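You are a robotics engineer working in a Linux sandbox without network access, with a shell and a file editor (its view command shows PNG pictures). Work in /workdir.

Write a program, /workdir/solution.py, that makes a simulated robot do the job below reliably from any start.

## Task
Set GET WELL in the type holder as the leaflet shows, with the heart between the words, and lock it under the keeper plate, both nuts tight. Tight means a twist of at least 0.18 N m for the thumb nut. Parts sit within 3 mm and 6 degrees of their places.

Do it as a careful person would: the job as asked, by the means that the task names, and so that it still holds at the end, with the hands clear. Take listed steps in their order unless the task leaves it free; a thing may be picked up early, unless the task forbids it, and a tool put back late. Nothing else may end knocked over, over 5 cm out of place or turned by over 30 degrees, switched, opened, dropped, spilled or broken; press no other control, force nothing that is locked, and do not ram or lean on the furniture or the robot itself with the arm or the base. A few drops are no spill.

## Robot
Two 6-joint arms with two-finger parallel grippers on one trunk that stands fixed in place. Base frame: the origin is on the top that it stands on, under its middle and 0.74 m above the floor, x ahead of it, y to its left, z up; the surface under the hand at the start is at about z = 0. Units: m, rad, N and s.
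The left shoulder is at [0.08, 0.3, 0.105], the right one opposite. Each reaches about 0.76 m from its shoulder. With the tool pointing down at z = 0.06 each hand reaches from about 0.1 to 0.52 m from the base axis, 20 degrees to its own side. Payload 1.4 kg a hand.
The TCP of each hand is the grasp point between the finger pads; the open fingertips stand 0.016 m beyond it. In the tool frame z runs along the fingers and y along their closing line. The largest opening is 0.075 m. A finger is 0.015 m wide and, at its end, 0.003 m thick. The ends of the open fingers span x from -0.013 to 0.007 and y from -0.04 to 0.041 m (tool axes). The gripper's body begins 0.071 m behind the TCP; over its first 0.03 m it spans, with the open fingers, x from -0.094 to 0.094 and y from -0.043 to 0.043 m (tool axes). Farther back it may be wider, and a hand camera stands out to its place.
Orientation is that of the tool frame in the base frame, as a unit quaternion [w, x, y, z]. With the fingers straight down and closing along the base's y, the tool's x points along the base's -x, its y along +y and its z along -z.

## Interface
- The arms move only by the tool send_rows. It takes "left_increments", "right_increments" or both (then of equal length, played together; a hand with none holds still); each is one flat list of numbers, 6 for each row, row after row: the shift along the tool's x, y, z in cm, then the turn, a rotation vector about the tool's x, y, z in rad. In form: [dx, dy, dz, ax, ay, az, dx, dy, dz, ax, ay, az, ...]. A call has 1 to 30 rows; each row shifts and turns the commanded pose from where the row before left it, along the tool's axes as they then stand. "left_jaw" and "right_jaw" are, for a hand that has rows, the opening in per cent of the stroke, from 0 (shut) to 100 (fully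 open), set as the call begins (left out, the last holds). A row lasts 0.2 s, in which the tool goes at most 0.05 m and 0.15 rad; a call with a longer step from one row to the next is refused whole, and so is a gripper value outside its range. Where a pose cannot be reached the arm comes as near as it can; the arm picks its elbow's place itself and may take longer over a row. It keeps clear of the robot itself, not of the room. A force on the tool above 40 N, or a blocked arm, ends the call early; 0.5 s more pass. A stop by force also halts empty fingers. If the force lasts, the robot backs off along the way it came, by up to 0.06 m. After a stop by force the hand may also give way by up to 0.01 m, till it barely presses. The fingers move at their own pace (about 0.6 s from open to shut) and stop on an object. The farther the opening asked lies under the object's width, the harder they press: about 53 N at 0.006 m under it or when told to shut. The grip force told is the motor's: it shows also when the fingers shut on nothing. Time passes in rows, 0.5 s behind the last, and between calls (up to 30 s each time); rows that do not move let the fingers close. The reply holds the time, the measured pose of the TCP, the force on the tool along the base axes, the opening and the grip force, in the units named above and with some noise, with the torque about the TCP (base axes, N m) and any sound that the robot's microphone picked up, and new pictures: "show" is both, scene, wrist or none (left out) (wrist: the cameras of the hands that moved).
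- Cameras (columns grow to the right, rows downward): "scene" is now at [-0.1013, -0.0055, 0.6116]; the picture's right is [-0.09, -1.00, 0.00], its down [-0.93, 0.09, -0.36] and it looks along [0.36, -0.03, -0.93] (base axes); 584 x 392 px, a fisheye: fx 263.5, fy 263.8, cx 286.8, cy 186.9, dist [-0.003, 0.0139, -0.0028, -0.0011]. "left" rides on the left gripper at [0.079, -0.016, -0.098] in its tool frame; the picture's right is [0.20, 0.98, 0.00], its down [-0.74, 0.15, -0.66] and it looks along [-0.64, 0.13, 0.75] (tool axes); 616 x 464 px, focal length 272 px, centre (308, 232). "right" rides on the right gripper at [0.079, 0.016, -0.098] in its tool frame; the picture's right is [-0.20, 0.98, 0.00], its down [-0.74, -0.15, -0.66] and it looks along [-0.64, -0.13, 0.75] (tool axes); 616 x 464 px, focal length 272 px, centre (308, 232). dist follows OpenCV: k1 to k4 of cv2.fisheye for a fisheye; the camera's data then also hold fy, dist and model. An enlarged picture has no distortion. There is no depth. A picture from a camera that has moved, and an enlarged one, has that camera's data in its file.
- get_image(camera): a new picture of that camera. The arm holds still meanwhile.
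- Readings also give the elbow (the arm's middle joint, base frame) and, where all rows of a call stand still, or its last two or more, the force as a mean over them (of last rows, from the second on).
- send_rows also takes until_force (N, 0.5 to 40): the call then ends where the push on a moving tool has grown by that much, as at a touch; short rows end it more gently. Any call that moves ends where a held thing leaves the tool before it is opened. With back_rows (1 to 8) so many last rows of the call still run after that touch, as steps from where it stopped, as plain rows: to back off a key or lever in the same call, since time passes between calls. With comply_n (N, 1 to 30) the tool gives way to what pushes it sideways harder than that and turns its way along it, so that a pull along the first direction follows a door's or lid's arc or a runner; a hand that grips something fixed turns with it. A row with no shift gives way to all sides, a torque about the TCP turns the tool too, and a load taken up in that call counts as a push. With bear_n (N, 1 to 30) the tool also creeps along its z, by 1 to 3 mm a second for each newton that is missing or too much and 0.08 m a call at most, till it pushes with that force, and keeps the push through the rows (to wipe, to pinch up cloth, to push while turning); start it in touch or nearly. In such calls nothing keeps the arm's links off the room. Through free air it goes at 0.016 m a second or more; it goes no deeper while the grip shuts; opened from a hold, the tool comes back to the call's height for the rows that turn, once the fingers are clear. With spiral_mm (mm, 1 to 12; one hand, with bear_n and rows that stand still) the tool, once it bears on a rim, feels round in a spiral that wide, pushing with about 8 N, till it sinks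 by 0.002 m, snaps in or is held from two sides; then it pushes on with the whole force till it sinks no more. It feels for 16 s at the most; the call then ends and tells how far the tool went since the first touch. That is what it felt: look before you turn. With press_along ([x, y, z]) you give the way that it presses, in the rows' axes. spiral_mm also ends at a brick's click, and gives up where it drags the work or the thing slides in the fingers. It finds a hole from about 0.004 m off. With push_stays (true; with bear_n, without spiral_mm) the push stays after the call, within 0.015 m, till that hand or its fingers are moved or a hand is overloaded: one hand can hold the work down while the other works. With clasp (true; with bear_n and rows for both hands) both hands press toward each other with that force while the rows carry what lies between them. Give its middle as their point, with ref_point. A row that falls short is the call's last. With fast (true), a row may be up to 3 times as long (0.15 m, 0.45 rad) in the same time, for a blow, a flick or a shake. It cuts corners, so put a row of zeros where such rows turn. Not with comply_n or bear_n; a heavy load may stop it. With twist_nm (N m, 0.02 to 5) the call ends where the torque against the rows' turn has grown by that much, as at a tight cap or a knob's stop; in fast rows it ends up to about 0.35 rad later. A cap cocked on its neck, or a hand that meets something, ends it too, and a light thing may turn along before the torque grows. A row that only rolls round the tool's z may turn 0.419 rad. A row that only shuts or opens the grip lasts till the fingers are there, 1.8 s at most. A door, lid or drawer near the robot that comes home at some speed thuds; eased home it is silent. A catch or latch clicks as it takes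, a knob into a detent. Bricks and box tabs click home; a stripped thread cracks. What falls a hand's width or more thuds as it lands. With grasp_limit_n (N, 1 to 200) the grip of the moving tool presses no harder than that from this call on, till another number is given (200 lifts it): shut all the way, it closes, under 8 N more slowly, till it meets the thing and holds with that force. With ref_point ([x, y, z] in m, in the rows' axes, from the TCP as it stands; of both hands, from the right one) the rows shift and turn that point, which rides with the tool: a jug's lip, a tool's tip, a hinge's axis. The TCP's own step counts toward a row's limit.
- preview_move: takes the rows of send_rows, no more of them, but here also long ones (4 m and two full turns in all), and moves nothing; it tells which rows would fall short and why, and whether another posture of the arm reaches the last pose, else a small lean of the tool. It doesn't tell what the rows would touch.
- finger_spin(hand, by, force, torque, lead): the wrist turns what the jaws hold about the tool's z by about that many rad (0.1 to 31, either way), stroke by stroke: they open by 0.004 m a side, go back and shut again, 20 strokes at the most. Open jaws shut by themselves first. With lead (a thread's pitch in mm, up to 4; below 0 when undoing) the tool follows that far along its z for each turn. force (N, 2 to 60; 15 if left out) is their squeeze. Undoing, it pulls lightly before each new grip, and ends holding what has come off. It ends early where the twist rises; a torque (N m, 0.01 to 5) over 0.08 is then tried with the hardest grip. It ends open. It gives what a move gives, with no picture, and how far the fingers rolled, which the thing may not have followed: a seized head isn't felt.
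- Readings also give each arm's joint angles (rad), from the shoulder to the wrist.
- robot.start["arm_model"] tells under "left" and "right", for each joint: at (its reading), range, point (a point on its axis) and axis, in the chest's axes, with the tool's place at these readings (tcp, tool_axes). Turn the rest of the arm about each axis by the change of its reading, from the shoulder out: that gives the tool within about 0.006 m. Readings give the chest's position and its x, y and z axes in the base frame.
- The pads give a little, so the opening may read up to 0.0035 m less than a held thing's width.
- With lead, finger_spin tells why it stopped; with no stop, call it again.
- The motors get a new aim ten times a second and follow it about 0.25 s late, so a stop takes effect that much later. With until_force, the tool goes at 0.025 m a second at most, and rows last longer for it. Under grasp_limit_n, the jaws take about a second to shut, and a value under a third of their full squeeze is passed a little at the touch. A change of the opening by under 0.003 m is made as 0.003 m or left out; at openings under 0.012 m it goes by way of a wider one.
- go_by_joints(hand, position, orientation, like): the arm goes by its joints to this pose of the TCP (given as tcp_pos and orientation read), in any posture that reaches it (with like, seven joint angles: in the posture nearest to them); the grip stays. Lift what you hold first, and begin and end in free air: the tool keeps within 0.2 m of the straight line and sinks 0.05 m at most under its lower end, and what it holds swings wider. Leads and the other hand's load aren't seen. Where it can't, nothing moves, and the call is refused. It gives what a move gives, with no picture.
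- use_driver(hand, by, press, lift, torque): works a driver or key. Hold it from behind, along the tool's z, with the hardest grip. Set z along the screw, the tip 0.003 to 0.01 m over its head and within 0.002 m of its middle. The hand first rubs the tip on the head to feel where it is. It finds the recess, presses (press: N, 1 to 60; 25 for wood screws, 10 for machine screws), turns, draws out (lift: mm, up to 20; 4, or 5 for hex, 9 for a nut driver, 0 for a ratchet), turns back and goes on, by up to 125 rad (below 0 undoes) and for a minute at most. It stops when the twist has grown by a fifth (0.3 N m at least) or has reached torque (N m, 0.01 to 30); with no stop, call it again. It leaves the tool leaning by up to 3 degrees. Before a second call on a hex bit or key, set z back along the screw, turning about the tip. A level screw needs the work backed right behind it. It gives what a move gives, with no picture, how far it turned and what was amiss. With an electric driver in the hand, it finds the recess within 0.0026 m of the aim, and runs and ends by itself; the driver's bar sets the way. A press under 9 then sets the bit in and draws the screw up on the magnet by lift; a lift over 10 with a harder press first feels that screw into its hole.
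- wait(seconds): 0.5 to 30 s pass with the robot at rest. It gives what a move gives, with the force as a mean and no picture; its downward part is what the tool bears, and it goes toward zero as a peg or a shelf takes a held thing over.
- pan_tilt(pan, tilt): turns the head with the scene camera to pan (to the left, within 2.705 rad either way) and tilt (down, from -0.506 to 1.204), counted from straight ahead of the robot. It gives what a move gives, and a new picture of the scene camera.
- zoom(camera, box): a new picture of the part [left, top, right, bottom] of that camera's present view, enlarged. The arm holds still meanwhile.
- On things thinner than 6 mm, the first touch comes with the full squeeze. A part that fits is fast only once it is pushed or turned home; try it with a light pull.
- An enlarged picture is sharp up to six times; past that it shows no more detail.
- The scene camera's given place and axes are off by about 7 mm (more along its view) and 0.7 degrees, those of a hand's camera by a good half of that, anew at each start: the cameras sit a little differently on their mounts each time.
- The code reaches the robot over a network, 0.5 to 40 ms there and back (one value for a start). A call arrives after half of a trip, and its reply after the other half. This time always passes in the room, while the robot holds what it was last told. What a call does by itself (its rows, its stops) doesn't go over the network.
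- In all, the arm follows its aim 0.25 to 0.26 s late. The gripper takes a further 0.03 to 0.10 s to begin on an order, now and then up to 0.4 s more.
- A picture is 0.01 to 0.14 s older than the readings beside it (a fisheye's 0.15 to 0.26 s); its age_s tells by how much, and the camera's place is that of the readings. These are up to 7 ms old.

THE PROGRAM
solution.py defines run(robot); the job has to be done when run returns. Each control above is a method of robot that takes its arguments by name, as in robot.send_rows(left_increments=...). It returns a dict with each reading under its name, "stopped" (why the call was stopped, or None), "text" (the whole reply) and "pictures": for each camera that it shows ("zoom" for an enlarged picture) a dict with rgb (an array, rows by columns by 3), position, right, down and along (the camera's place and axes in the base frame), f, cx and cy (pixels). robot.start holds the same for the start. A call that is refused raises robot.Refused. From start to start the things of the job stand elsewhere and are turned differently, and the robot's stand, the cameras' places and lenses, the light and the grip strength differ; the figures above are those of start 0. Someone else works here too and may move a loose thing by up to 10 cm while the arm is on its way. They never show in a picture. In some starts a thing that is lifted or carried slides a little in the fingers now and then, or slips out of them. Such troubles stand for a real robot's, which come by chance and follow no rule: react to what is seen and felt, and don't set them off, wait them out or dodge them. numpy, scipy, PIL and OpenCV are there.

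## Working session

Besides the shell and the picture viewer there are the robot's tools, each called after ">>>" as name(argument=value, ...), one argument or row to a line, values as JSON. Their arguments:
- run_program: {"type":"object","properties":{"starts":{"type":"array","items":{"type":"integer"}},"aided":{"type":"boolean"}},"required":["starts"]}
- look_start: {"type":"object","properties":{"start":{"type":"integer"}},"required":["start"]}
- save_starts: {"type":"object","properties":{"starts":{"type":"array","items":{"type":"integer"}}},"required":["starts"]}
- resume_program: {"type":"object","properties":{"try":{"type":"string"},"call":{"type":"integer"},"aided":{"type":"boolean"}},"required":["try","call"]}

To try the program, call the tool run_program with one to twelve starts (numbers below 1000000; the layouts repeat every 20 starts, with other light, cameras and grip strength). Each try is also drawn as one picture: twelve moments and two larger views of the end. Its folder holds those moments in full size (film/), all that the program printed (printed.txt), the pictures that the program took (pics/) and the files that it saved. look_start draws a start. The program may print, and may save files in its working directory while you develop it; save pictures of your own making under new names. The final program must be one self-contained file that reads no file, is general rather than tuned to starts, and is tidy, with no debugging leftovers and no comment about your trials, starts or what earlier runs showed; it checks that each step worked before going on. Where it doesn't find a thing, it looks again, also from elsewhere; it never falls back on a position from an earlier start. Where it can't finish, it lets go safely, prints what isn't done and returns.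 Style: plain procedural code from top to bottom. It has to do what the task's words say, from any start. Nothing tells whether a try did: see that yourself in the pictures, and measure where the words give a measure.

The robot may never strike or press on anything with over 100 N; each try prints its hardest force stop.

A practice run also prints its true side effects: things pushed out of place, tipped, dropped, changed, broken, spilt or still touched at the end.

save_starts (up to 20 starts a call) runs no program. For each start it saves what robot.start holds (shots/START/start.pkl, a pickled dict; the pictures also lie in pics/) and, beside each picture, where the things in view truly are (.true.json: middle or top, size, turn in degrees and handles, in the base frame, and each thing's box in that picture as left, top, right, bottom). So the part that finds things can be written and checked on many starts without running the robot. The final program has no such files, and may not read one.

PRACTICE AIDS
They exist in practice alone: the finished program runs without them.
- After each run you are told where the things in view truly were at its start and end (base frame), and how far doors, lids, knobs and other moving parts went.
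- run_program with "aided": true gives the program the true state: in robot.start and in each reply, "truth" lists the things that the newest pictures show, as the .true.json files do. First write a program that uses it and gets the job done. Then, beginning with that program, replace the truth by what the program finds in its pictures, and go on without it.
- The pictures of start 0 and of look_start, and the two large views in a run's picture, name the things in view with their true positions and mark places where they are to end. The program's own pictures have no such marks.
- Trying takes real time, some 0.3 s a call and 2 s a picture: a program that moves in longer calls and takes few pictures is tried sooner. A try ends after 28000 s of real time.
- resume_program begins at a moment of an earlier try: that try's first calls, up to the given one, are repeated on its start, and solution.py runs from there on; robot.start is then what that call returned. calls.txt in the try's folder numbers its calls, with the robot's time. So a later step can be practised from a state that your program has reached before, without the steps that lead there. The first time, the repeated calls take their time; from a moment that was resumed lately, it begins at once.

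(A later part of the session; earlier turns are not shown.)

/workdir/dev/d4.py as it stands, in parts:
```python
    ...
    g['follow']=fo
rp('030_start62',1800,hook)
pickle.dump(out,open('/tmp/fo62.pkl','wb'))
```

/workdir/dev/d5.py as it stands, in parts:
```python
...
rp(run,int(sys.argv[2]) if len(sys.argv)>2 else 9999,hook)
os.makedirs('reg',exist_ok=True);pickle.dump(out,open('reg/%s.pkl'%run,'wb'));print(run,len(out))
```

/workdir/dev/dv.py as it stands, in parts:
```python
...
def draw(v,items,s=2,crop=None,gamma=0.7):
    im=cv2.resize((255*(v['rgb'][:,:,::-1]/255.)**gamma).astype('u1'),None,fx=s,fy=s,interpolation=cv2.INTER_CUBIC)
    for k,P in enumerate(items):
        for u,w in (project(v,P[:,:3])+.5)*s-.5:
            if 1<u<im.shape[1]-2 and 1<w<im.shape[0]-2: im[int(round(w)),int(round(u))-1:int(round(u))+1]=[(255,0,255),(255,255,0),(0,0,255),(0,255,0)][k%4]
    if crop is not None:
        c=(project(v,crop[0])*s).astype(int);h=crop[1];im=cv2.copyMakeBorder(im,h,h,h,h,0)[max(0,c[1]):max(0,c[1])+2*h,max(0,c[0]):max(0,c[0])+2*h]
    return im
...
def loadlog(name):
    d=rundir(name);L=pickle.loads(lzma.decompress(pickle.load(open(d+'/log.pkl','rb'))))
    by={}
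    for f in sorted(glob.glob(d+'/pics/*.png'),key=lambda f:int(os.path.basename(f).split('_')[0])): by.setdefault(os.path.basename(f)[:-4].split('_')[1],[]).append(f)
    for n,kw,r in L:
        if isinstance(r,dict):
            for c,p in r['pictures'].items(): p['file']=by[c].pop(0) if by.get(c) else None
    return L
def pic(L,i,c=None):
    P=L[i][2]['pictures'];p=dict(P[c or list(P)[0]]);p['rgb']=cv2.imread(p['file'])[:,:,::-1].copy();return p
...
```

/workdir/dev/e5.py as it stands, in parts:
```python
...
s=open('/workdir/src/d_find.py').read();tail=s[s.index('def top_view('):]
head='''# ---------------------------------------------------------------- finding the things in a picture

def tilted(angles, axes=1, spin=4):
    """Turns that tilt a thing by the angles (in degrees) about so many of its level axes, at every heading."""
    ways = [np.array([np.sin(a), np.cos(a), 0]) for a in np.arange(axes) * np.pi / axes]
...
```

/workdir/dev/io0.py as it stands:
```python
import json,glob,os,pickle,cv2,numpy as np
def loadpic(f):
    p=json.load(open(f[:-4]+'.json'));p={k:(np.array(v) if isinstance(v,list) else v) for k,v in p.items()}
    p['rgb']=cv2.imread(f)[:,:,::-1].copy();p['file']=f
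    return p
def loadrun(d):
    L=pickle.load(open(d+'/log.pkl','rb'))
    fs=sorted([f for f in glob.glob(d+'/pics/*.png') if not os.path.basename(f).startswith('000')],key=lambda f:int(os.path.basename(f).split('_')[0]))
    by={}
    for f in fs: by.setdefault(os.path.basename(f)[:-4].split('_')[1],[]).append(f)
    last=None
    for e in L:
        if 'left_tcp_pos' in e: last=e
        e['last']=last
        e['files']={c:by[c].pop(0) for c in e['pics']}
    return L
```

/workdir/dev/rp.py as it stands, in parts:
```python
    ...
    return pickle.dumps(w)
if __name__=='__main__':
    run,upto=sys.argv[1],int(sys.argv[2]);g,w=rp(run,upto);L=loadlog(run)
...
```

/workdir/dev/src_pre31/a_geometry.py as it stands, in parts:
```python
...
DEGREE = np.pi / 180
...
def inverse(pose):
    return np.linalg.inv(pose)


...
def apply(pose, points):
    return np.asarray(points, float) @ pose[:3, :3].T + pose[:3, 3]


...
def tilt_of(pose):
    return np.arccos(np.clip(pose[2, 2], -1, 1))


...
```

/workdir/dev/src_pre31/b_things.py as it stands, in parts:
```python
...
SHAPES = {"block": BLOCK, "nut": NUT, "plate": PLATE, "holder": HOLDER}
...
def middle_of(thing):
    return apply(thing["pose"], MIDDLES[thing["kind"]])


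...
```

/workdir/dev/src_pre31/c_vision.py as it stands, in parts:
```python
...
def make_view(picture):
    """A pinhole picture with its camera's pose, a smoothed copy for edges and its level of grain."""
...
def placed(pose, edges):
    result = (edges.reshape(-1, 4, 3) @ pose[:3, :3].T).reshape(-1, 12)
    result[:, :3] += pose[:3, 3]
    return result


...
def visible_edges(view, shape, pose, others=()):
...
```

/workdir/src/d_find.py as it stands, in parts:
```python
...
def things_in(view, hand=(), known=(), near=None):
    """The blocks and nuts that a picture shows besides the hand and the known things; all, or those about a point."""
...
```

```bash
cd /workdir/dev && sleep 120; cat /tmp/r2.txt; python3 - <<'E'
from dv import *
def ds(t): return '%s:%s %s t%.0f s%.2f m%.2f'%(t['kind'][0],t['sign'],middle_of(t).round().astype(int),tilt_of(t['pose'])/DEGREE,t['score'],t['merit'])
for f in sorted(glob.glob('reg/031*.pkl')):
    print(f)
    for o in pickle.load(open(f,'rb')):
        h=[t for t in o['known'] if t['kind']=='holder'][0]['pose'];q=apply(inverse(h),o['near'])
        if abs(q[0])<130 and abs(q[1])<45 and (o['old'] and min(t['merit'] for t in o['old'])<2.0): print('  ',o['call'],q.round(),[ds(t) for t in o['old']])
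E
```

```text
031_start8 66
031_start62 110
031_start10 107
reg/031_start10.pkl
   165 [-44.  -1.  -6.] ['n:None [ 227 -150   17] t59 s0.55 m1.32']
   299 [68.  3. -6.] ['b:None [ 238 -239   28] t123 s0.74 m1.68']
   303 [-34.   4.  -6.] ['n:None [ 225 -133   18] t80 s0.81 m1.30']
   307 [66. -2.  6.] ['b:None [ 238 -240   31] t123 s0.81 m1.70']
   410 [-13.   3.  -6.] ['n:None [ 228 -155   21] t61 s0.83 m1.35']
   565 [22.  3. -6.] ['b:None [ 230 -196   33] t89 s0.68 m1.59']
   572 [22. -5. 10.] ['b:None [ 230 -196   32] t91 s0.75 m1.68']
   573 [45.  7. -6.] ['b:None [ 230 -196   33] t91 s0.81 m1.66']
   577 [22. -4. 10.] ['b:None [ 230 -196   31] t91 s0.73 m1.69']
   579 [42.  2. -6.] ['b:None [ 231 -195   31] t91 s0.77 m1.73']
   727 [ 7.  4. -6.] ['n:None [ 232 -171   18] t79 s0.86 m1.37']
   863 [35. -1. -6.] ['n:None [ 236 -205   17] t62 s0.88 m1.50']
reg/031_start3.pkl
   344 [-32.   5.  -6.] ['b:E [310 -96  31] t67 s0.78 m2.04', 'n:None [310 -68  17] t78 s0.87 m1.32']
   346 [-4.  2. -6.] ['b:E [310 -96  31] t67 s0.72 m1.99']
   353 [-37.  23.   8.] ['b:None [ 287 -118   23] t118 s0.78 m1.68']
   362 [-11. -24.  -0.] ['b:None [310 -97  32] t67 s0.81 m1.73']
   363 [-53.  -2.  -6.] ['b:None [310 -96  32] t67 s0.77 m1.70', 'n:None [313 -69  17] t73 s0.78 m1.31']
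   367 [-32.  -2.   9.] ['b:None [309 -95  28] t62 s0.73 m1.57', 'n:None [311 -66  18] t138 s0.61 m1.37']
   368 [-16.   3.  -6.] ['b:None [310 -95  29] t67 s0.79 m1.64']
   381 [-37.  23.   8.] ['b:None [ 288 -120   21] t118 s0.82 m1.69']
   390 [ -8. -24.  -2.] ['b:None [310 -96  31] t67 s0.81 m1.73']
   391 [-53.  -1.  -6.] ['b:None [310 -96  32] t67 s0.78 m1.70']
   392 [-14.   3.  -6.] ['b:None [310 -96  32] t67 s0.77 m1.70']
   396 [-32.  -1.   9.] ['b:None [309 -95  29] t68 s0.75 m1.61', 'n:None [311 -68  19] t91 s0.51 m1.34']
   411 [-37.  23.   8.] ['b:None [ 287 -119   21] t124 s0.76 m1.62']
   419 [-10. -25.  -2.] ['b:None [310 -97  32] t67 s0.80 m1.72']
   420 [-53.  -2.  -6.] ['b:None [310 -96  32] t66 s0.78 m1.71']
   421 [-14.   4.  -6.] ['b:None [310 -96  32] t67 s0.80 m1.73']
   425 [-32.  -1.   9.] ['b:None [309 -94  29] t61 s0.73 m1.59']
   431 [-34.  -2.   6.] ['b:E [310 -96  31] t68 s0.68 m1.96']
   438 [-32.  -2.   9.] ['b:E [310 -96  30] t64 s0.66 m1.91']
   440 [34.  5. -6.] ['n:None [ 313 -142   19] t75 s0.46 m1.31']
   447 [-37.  23.   8.] ['b:None [ 286 -115   22] t121 s0.76 m1.64']
   466 [-67.   8.  -6.] ['b:E [310 -97  31] t67 s0.84 m2.11', 'n:None [313 -68  18] t78 s0.77 m1.37']
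   467 [-53.   1.  -6.] ['b:E [310 -96  30] t63 s0.62 m1.88', 'n:None [312 -68  18] t77 s0.90 m1.44']
   476 [-37.  24.   7.] ['b:None [ 288 -116   19] t86 s0.74 m1.54']
   484 [-12. -23.  -4.] ['b:None [310 -96  31] t67 s0.81 m1.73']
   489 [-32.  -2.   8.] ['b:None [309 -95  28] t66 s0.75 m1.60', 'n:None [311 -69  19] t90 s0.49 m1.34']
   490 [-16.   3.  -6.] ['b:None [309 -95  31] t58 s0.74 m1.63']
   503 [-37.  23.   8.] ['b:None [ 287 -117   23] t120 s0.77 m1.69']
   510 [-11. -24.  -0.] ['b:None [310 -97  32] t67 s0.80 m1.72']
   511 [-54.  -0.  -6.] ['b:None [310 -96  32] t66 s0.80 m1.73']
   512 [-14.   4.  -6.] ['b:None [310 -96  32] t66 s0.79 m1.72']
   516 [-32.  -2.   9.] ['b:None [309 -95  29] t62 s0.75 m1.60']
   531 [-37.  23.   8.] ['b:None [ 287 -118   23] t118 s0.84 m1.73']
   533 [35.  1. -6.] ['b:E [ 290 -119   22] t66 s0.78 m1.91']
   540 [-10. -22.  -1.] ['b:None [310 -96  32] t67 s0.79 m1.72']
   547 [-36.  23.   9.] ['b:None [ 286 -115   22] t121 s0.75 m1.63']
   548 [33. -1. -6.] ['b:None [ 289 -122   19] t84 s0.76 m1.56']
   720 [-30.   5.  -6.] ['b:None [ 315 -101   19] t103 s0.58 m1.39']
   725 [-29.  -4.  -6.] ['b:None [ 313 -105   33] t163 s0.48 m1.36']
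   729 [-27.   4.  -4.] ['b:None [ 314 -101   14] t102 s0.63 m1.37']
   738 [-27.   4.  -4.] ['b:None [ 310 -104   27] t147 s0.63 m1.45']
   743 [-27.   2.  -6.] ['b:None [ 311 -101   23] t101 s0.50 m1.34']
   765 [-28.   0.  -0.] ['b:None [ 313 -100   16] t106 s0.59 m1.38']
   769 [-28.  -0.  -1.] ['b:None [ 314 -103   26] t155 s0.45 m1.31']
   774 [-27.   0.  -0.] ['b:None [ 310 -103   27] t145 s0.61 m1.42']
   838 [-30.   5.  -6.] ['b:None [ 319 -101   16] t101 s0.63 m1.36']
   850 [-22.   4.  -6.] ['b:None [ 312 -106   21] t143 s0.62 m1.45']
   856 [-22.   0.  -2.] ['b:None [ 317 -100   17] t102 s0.58 m1.38']
   860 [-22.   0.  -3.] ['b:None [ 310 -102   24] t69 s0.39 m1.33']
   865 [-22.   0.  -2.] ['b:None [ 311 -104   26] t146 s0.66 m1.46']
   900 [-30.   5.  -6.] ['b:None [ 320 -101   15] t101 s0.70 m1.42']
   905 [-29.  -3.  -6.] ['b:None [ 312 -101   25] t154 s0.46 m1.36']
   912 [-22.   4.  -6.] ['b:None [ 310 -104   24] t146 s0.61 m1.41']
   916 [-28.   9.  -8.] ['b:None [ 316 -101   18] t100 s0.61 m1.39']
   921 [-28.   8.  -7.] ['b:None [303 -97  17] t110 s0.63 m1.31']
   926 [-28.   8.  -7.] ['b:None [ 311 -101   26] t157 s0.52 m1.33']
   930 [-28.   8.  -7.] ['b:None [ 318 -101   16] t101 s0.63 m1.38']
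   934 [-28.   8.  -7.] ['b:None [ 309 -100   23] t139 s0.37 m1.32']
   939 [-28.   8.  -7.] ['b:None [ 312 -103   23] t167 s0.46 m1.37']
   974 [-30.   5.  -6.] ['b:None [ 318 -100   14] t101 s0.72 m1.43']
   979 [-30.  -3.  -6.] ['b:None [ 310 -102   25] t140 s0.44 m1.34']
   985 [-22.   4.  -6.] ['b:None [ 312 -104   25] t144 s0.59 m1.42']
   989 [-28.   7.  -9.] ['b:None [ 317 -100   17] t105 s0.57 m1.42']
   998 [-28.   6.  -8.] ['b:None [ 310 -104   25] t144 s0.60 m1.38']
reg/031_start62.pkl
   80 [-16.   7.  -6.] ['b:None [313 -49  29] t120 s0.76 m1.67']
   85 [-14.   2.   6.] ['b:None [313 -51  30] t111 s0.73 m1.61']
   400 [ 4.  6. -6.] ['b:None [314 -69  27] t121 s0.79 m1.72']
   402 [-33.   4.  -6.] ['b:None [314 -69  27] t121 s0.80 m1.72']
   406 [6. 1. 4.] ['b:None [314 -75  36] t113 s0.73 m1.60']
   539 [15. 21. -6.] ['b:None [328 -80  30] t90 s0.76 m1.67']
   540 [-8.  3. -6.] ['b:None [328 -80  29] t89 s0.78 m1.69']
   549 [36.  7. -6.] ['b:heart [327 -81  31] t90 s0.91 m2.20', 'n:None [ 321 -102   18] t137 s0.81 m1.45']
   699 [20. -6. 12.] ['b:W [307 -80  25] t2 s0.59 m1.85']
   700 [30.  2. -6.] ['b:W [308 -80  26] t1 s0.58 m1.84']
   704 [16. -6.  2.] ['b:None [307 -70  10] t75 s0.69 m1.51']
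   705 [35.  1. -6.] ['b:None [305 -71  15] t0 s0.61 m1.32']
   713 [20. -6. 12.] ['b:W [307 -80  26] t1 s0.61 m1.87']
   715 [37.  4. -6.] ['b:W [308 -83  31] t1 s0.66 m1.95']
reg/031_start8.pkl
   124 [-69.   5.  -6.] ['b:None [ 327 -119   31] t133 s0.79 m1.73']
   132 [-64.  -2.   8.] ['b:None [ 328 -118   30] t133 s0.82 m1.75']
   394 [-48.   3.  -6.] ['b:None [ 329 -135   17] t130 s0.59 m1.39']
   397 [-28.   2.  -6.] ['b:None [ 329 -135   17] t130 s0.53 m1.35']
   401 [-48.  -8.  -6.] ['b:None [ 321 -136   22] t114 s0.59 m1.43']
   402 [-35.   6.  -6.] ['b:None [ 321 -134   17] t112 s0.61 m1.46']
   416 [-48.  -4.   9.] ['n:None [ 336 -147   16] t78 s0.62 m1.32']
   447 [-48.  -6.  -6.] ['n:None [ 329 -122   15] t67 s0.95 m1.58']
   506 [-33.   5.  -6.] ['n:None [ 326 -142   17] t81 s0.89 m1.39']
   559 [73.  2. -6.] ['n:None [ 314 -231   18] t120 s0.53 m1.32']
```

```bash
cd /workdir/dev && cat > d7.py <<'E'
from dv import *
import time
HARD={'031_start3':[353,367,411,476,720,725,729,738,743,838,850,860,921],'031_start8':[394,397,401,402,447,504,559],'031_start62':[406,699,704,705,713],'031_start10':[565,863],'030_start62':[116,123]}
def ds(t): return '%s:%s %s t%.0f s%.2f m%.2f'%(t['kind'][0],t['sign'],middle_of(t).round().astype(int),tilt_of(t['pose'])/DEGREE,t['score'],t['merit'])
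def cases():
    for run,calls in HARD.items():
        L=loadlog(run)
        for o in pickle.load(open('reg/%s.pkl'%run,'rb')):
            if o['call'] in calls:
                v=make_view(pic(L,o['call']));v['pose']=o['pose'];yield o,v
if __name__=='__main__':
    k,n=int(sys.argv[1]),int(sys.argv[2]);ims=[]
    for i,(o,v) in enumerate(cases()):
        if i%n!=k: continue
        t0=time.time();new=things_in(v,o['hand'],o['known'],o['near'])
        print(o['run'][-7:],o['call'],[ds(t) for t in o['old']],'->',[ds(t) for t in new],'%.1fs'%(time.time()-t0),flush=True)
        im=draw(v,[placed(t['pose'],visible_edges(v,SHAPES[t['kind']],t['pose'])) for t in new],1)
        im=cv2.resize(im,(360,271),interpolation=cv2.INTER_AREA);cv2.putText(im,str(o['call']),(5,22),0,0.8,(0,0,255),2);ims.append(im)
    while len(ims)%4: ims.append(0*ims[0])
    cv2.imwrite('/tmp/h%d.png'%k,np.vstack([np.hstack(ims[j:j+4]) for j in range(0,len(ims),4)]))
E
export OMP_NUM_THREADS=1 OPENBLAS_NUM_THREADS=1
python3 - <<'E'
from d7 import *
import cProfile,pstats
for o,v in cases():
    if o['call']==720:
        cProfile.run("things_in(v,o['hand'],o['known'],o['near'])",'/tmp/p');pstats.Stats('/tmp/p').sort_stats('cumtime').print_stats(18);break
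E
```

```text
Wed Dec 30 14:19:26 2026    /tmp/p

         1973455 function calls in 8.647 seconds

   Ordered by: cumulative time
   List reduced from 247 to 18 due to restriction <18>

   ncalls  tottime  percall  cumtime  percall filename:lineno(function)
        1    0.000    0.000    8.647    8.647 {built-in method builtins.exec}
        1    0.000    0.000    8.647    8.647 <string>:1(<module>)
        1    0.000    0.000    8.647    8.647 /workdir/src/d_find.py:173(things_in)
        1    0.001    0.001    8.535    8.535 /workdir/src/d_find.py:150(fit_touching)
        5    0.006    0.001    8.531    1.706 /workdir/src/d_find.py:129(fit_patch)
      420    0.004    0.000    8.254    0.020 /workdir/src/d_find.py:131(rated)
      420    0.007    0.000    7.581    0.018 /workdir/src/d_find.py:106(fit_thing)
      420    0.221    0.001    7.483    0.018 /workdir/src/c_vision.py:202(fit_edges)
     3600    0.818    0.000    3.030    0.001 /workdir/src/c_vision.py:186(nearest_edges)
     1220    0.073    0.000    3.017    0.002 /workdir/src/c_vision.py:177(visible_edges)
     1220    2.074    0.002    2.737    0.002 /workdir/src/c_vision.py:164(hidden)
     3600    0.060    0.000    1.435    0.000 {built-in method builtins.sum}
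    21600    0.521    0.000    1.375    0.000 /workdir/src/c_vision.py:193(<genexpr>)
   143043    1.137    0.000    1.137    0.000 {method 'reduce' of 'numpy.ufunc' objects}
    18018    0.023    0.000    0.856    0.000 /workdir/src/c_vision.py:41(sample)
    18018    0.792    0.000    0.792    0.000 {remap}
      420    0.045    0.000    0.667    0.002 /workdir/src/d_find.py:118(overlap)
     3200    0.019    0.000    0.570    0.000 /workdir/src/a_geometry.py:72(difference)
```

```bash
cd /workdir && ls && wc -l src/* && cat build.sh && cat src/a_geometry* src/b_things*
```

```text
__pycache__
build.sh
dev
mont.py
pics
runs
shots
solution.py
src
start0
tab.py
    94 src/a_geometry.py
   153 src/b_things.py
   274 src/c_vision.py
   237 src/d_find.py
   328 src/e_arm.py
   199 src/f_survey.py
   224 src/g_plan.py
   578 src/h_task.py
  2087 total
#!/bin/bash
# build.sh [extra dev files...]  -> dev build ; build.sh final -> clean
cd /workdir
if [ "$1" = final ]; then cat src/[a-y]_*.py > solution.py; else cat src/[a-y]_*.py dev/shim.py "$@" > solution.py; fi
python -m py_compile solution.py && wc -l solution.py
"""Sets GET, a heart and WELL in the type holder and locks the row under the keeper plate.

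Lengths are in millimetres and angles in radians, in the base frame. A pose is a 4 x 4 matrix.
"""
import itertools

import cv2
import numpy as np
from scipy.optimize import least_squares
from scipy.spatial import ConvexHull
from scipy.spatial.transform import Rotation

# ---------------------------------------------------------------- poses

X, Y, Z = np.eye(3)
DEGREE = np.pi / 180


def turn(vector):
    """The pose that turns by a rotation vector."""
    pose = np.eye(4)
    pose[:3, :3] = cv2.Rodrigues(np.array(vector, float))[0]
    return pose


def shift(vector):
    """The pose that shifts by a vector."""
    pose = np.eye(4)
    pose[:3, 3] = vector
    return pose


def inverse(pose):
    return np.linalg.inv(pose)


def length(vector):
    return np.linalg.norm(vector, axis=-1)


def unit(vector):
    return vector / np.maximum(length(vector), 1e-12)[..., None]


def wrap(value, period=2 * np.pi):
    return (value + period / 2) % period - period / 2


def apply(pose, points):
    return np.asarray(points, float) @ pose[:3, :3].T + pose[:3, 3]


def turn_of(pose):
    return Rotation.from_matrix(pose[:3, :3]).as_rotvec()


def heading(pose):
    return np.arctan2(pose[1, 0], pose[0, 0])


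def tilt_of(pose):
    return np.arccos(np.clip(pose[2, 2], -1, 1))


def nudged(pose, step):
    """The pose shifted by step[:3] and turned about its own origin by step[3:], both along the base axes."""
    result = turn(step[3:]) @ pose
    result[:3, 3] = pose[:3, 3] + step[:3]
    return result


def difference(pose, origin):
    """The step that nudges origin into pose."""
    return np.r_[pose[:3, 3] - origin[:3, 3], turn_of(pose @ inverse(origin))]


def standing(x, y, z, angle):
    return shift([x, y, z]) @ turn(Z * angle)


def box(half_x, half_y, low, high):
    """The corners of a box that is centred on the z axis."""
    return np.array(list(itertools.product((-half_x, half_x), (-half_y, half_y), (low, high))), float)


def drum(radius, low, high, sides=12):
    """The corners of a prism round the z axis."""
    angles = np.arange(sides) * 2 * np.pi / sides
    return np.array([(radius * np.cos(a), radius * np.sin(a), z) for a in angles for z in (low, high)])


DOWNWARD = turn(Y * np.pi)


# ---------------------------------------------------------------- the things of the job

ROW = ("G", "E", "T", "heart", "W", "E", "L", "L")
MAT_TOP, GRID = 6.0, 25.0
HOLDER_TOP, POCKET_PITCH, POCKET_DEPTH = 23.0, 19.6, 7.0
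STUD_X, STUD_TOP = 104.0, 22.0
SHOULDER, BLOCK_TOP = 12.4, 24.4
PLATE_SEAT, PLATE_THICKNESS, REST_TOP = 5.0, 6.0, 15.0
NUT_HEIGHT, NUT_SEAT, NUT_TRAVEL = 18.0, PLATE_SEAT + PLATE_THICKNESS, 5.0
FINGERTIP = 16.0


def edge(start, end, face, other_face=None, step=1.5, trim=0.8):
    """Points of a straight edge, each with the edge's direction and the normals of the faces that meet there."""
    start, end = np.array(start, float), np.array(end, float)
    way, size = unit(end - start), length(end - start)
    points = start + np.linspace(trim, size - trim, max(2, int(size / step)))[:, None] * way
    rest = np.r_[way, face, face if other_face is None else other_face]
    return np.c_[points, np.tile(rest, (len(points), 1))]


def rim(half_x, half_y, z, face, other_face=None, at=(0, 0), **spacing):
    """The edges of a level rectangle; a face is given by the outward and the upward part of its normal."""
    sides = []
    for out in (X, Y, -X, -Y):
        middle, half = np.r_[at, z] + out * [half_x, half_y, 0], np.cross(Z, out) * [half_x, half_y, 0]
        normals = [out * outward + Z * upward for outward, upward in (face, other_face or face)]
        sides.append(edge(middle - half, middle + half, *normals, **spacing))
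    return np.vstack(sides)


def posts(half_x, half_y, low, high):
    """The upright edges of a box."""
    return np.vstack([edge((sx * half_x, sy * half_y, low), (sx * half_x, sy * half_y, high), sx * X, sy * Y)
                      for sx in (-1, 1) for sy in (-1, 1)])


def ring(radius, z, face, at=(0, 0), count=32):
    """The edge of a level circle."""
    angles = np.arange(count) * 2 * np.pi / count
    out = np.c_[np.cos(angles), np.sin(angles), 0 * angles]
    normals = out * face[0] + Z * face[1]
    return np.c_[np.r_[at, z] + radius * out, np.cross(Z, out), normals, normals]


def make_shape(edges, solids=(), cores=()):
    """edges show in pictures, solids hide other things, and cores hide the shape's own edges."""
    return {"edges": np.vstack(edges), "solids": list(solids), "cores": list(cores)}


UP, SIDE, DOWN, BEVEL, UNDERCUT, INSIDE = (0, 1), (1, 0), (0, -1), (0.7, 0.7), (0.8, -0.6), (-1, 0)
POCKET_XS = (np.arange(len(ROW)) - (len(ROW) - 1) / 2) * POCKET_PITCH
STUD_XS = (-STUD_X, STUD_X)

# A block's origin is under its foot, and y points to the top of its letter.
BLOCK = make_shape(
    [rim(7.28, 8.26, BLOCK_TOP, UP, BEVEL), rim(8.03, 9.01, 23.67, SIDE, BEVEL), rim(8.03, 9.01, 12.25, SIDE),
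     rim(7.72, 12.68, SHOULDER, UP, BEVEL), rim(8.06, 13.02, 12.1, SIDE, BEVEL), rim(8.06, 13.02, 1.66, SIDE, UNDERCUT),
     rim(7.0, 12.0, 0, DOWN, UNDERCUT), posts(8, 12.96, 1.66, 12), posts(8, 8.98, SHOULDER, 23.7)],
    [box(8.3, 13.3, 0.5, 12.7), box(8.3, 9.3, 12, 24.7)], [box(7.3, 12.3, 0.9, 11.8), box(7.4, 8.4, 5, 23.7)])

# The holder's origin is in its top face, x runs along the row and the red stripe lies at -y.
HOLDER = make_shape(
    [rim(124, 36, 0, UP, trim=6, step=2), rim(125, 37, -1, BEVEL, trim=6, step=2),
     rim(90, 1.95, 0, UP, at=(0, -32.45), step=2)]
    + [rim(9.08, 14.08, 0, UP, at=(x, 0), step=2) for x in POCKET_XS]
    + [rim(8.25, 13.28, -1.15, INSIDE, at=(x, 0), step=2, trim=2) for x in POCKET_XS]
    + [ring(*circle, (x, 0)) for x in STUD_XS for circle in ((12, 3.5, BEVEL), (12, 0, (1, -0.2)))]
    + [ring(1.95, STUD_TOP, UP, (x, 0), 12) for x in STUD_XS],
    [box(125, 37, -17, 0)] + [drum(3.3, 0, STUD_TOP) + X * x for x in STUD_XS],
    [drum(radius, 0, top) + X * x for x in STUD_XS for radius, top in ((11.4, 3.4), (2.9, 20.5))])

# The plate's and a nut's origins are in their undersides.
PLATE = make_shape(
    [rim(118, 20, 5.55, UP, trim=7, step=2.5), rim(118, 20, 1, SIDE, trim=7, step=2.5),
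     rim(78, 9.87, 5.55, UP, trim=2, step=2.5), rim(77.3, 9.5, 1.5, INSIDE, trim=2, step=2.5)]
    + [ring(3.44, 5.6, UP, (x, 0), 20) for x in STUD_XS],
    [box(118.5, 5.7, 0, 6) + Y * y for y in (-14.8, 14.8)] + [box(20.7, 20, 0, 6) + X * x for x in (-97.8, 97.8)],
    [box(116, 4.5, 1.5, 5.2) + Y * y for y in (-14.8, 14.8)])
NUT = make_shape(
    [ring(13.05, NUT_HEIGHT, UP, count=48), ring(14.05, 17, BEVEL, count=48), ring(14.05, 9, (1, -0.1), count=48),
     ring(3.73, NUT_HEIGHT, UP, count=40),
     ring(14.05, 9, DOWN, count=48), ring(8, 9, DOWN), ring(8, 0, DOWN), ring(3.73, 0, DOWN, count=24)],
    [drum(14.8, 8, NUT_HEIGHT), drum(8, 0, 9)], [drum(13, 9.5, 17.5), drum(7.3, 0.5, 10)])

SHAPES = {"block": BLOCK, "nut": NUT, "plate": PLATE, "holder": HOLDER}
MIDDLES = {"block": Z * 12, "nut": Z * 12, "plate": Z * 3, "holder": Z * 0}
CORNERS = {"block": np.vstack([box(8, 13, 1, 12.2), box(7.9, 8.9, 24, 24)[::2]]),
           "nut": np.vstack([drum(14, 9, NUT_HEIGHT, 24), drum(8, 0, 9)]),
           "plate": np.vstack([box(half, 20, 0, PLATE_THICKNESS) for half in (13, 39, 65, 91, 118)])}


def middle_of(thing):
    return apply(thing["pose"], MIDDLES[thing["kind"]])


def on_floor(kind, pose):
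    """The pose shifted so that the thing touches the level zero, with its middle over the origin."""
    return shift(-np.r_[apply(pose, MIDDLES[kind])[:2], apply(pose, CORNERS[kind])[:, 2].min()]) @ pose


def solids_of(things):
    return [apply(thing["pose"], corners) for thing in things for corners in SHAPES[thing["kind"]]["solids"]]


def finger_shape(gap):
    """Both fingers in the tool's frame: the outline that a hand camera sees when they are wide open, and their bulk."""
    inner = [(4, 0, 16), (-6.15, 0, 16), (-17.25, 0, 4), (-25.7, 0, -8), (-34.1, 0, -20)]
    outer = [(5, 3.3, 11), (4.9, 5.7, -2), (5, 7.7, -13)]
    tip = [(6, -0.3, 16.5), (-7, -0.3, 16.5), (6, 3.2, 16.5), (-7, 3.2, 16.5)]
    waist = [(7, -0.3, -14), (-31, -0.3, -14), (6.5, 8.6, -14), (-31, 6, -14)]
    root = [(12, 2, -72), (-62, 2, -72), (12, 30, -52), (12, 22, -72), (-62, 16, -72)]
    edges, solids = [], []
    for side in (-1, 1):
        lines = [(np.array(line) + Y * gap / 2) * [1, side, 1] for line in (inner, outer, tip + waist, waist + root)]
        edges += [edge(start, end, X, -Z, step=1) for line in lines[:2] for start, end in zip(line, line[1:])]
        solids += lines[2:]
    return make_shape(edges, solids)


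def sign_masks(step):
    """Pictures of the signs that a block may bear, as they lie on its face."""
    def arc(start, end):
        angles = np.linspace(start, end, 24) * DEGREE
        return np.c_[4.75 * np.cos(angles), 5.3 * np.sin(angles)]

    def bar(y, left, right):
        return [(left, y), (right, y)]

    def stem(x, top=5.1):
        return [(x, -5.1), (x, top)]

    strokes = {"E": [stem(-3.9), bar(5.2, -3.9, 3.8), bar(0, -3.9, 3.2), bar(-5.2, -3.9, 4.1)],
               "F": [stem(-3.4), bar(5.2, -3.4, 3.8), bar(-0.6, -3.4, 3.6)],
               "L": [stem(-3.4), bar(-5.2, -3.4, 3.8)],
               "T": [stem(0), bar(5.2, -4.4, 4.4)],
               "W": [[(-5.6, 5.3), (-3, -5.3), (0, 5.3), (3, -5.3), (5.6, 5.3)]],
               "C": [arc(38, 322)],
               "G": [arc(40, 322), [(1.7, -0.7), (4.7, -0.7), (4.7, -3.6)]]}
    t = np.linspace(0, 2 * np.pi, 60)
    heart = 0.42 * np.c_[16 * np.sin(t) ** 3, 13 * np.cos(t) - 5 * np.cos(2 * t) - 2 * np.cos(3 * t) - np.cos(4 * t) + 2.5]
    masks = {}
    for name, lines in {**strokes, "heart": [heart]}.items():
        canvas = np.zeros((180, 160), np.uint8)
        lines = [np.round(np.array(line) * [10, -10] + [80, 90]).astype(np.int32) for line in lines]
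        if name == "heart":
            cv2.fillPoly(canvas, lines, 255)
        else:
            cv2.polylines(canvas, lines, False, 255, 24)
        masks[name] = cv2.resize(canvas, (round(16 / step), round(18 / step)), interpolation=cv2.INTER_AREA) / 255
    return masks
```

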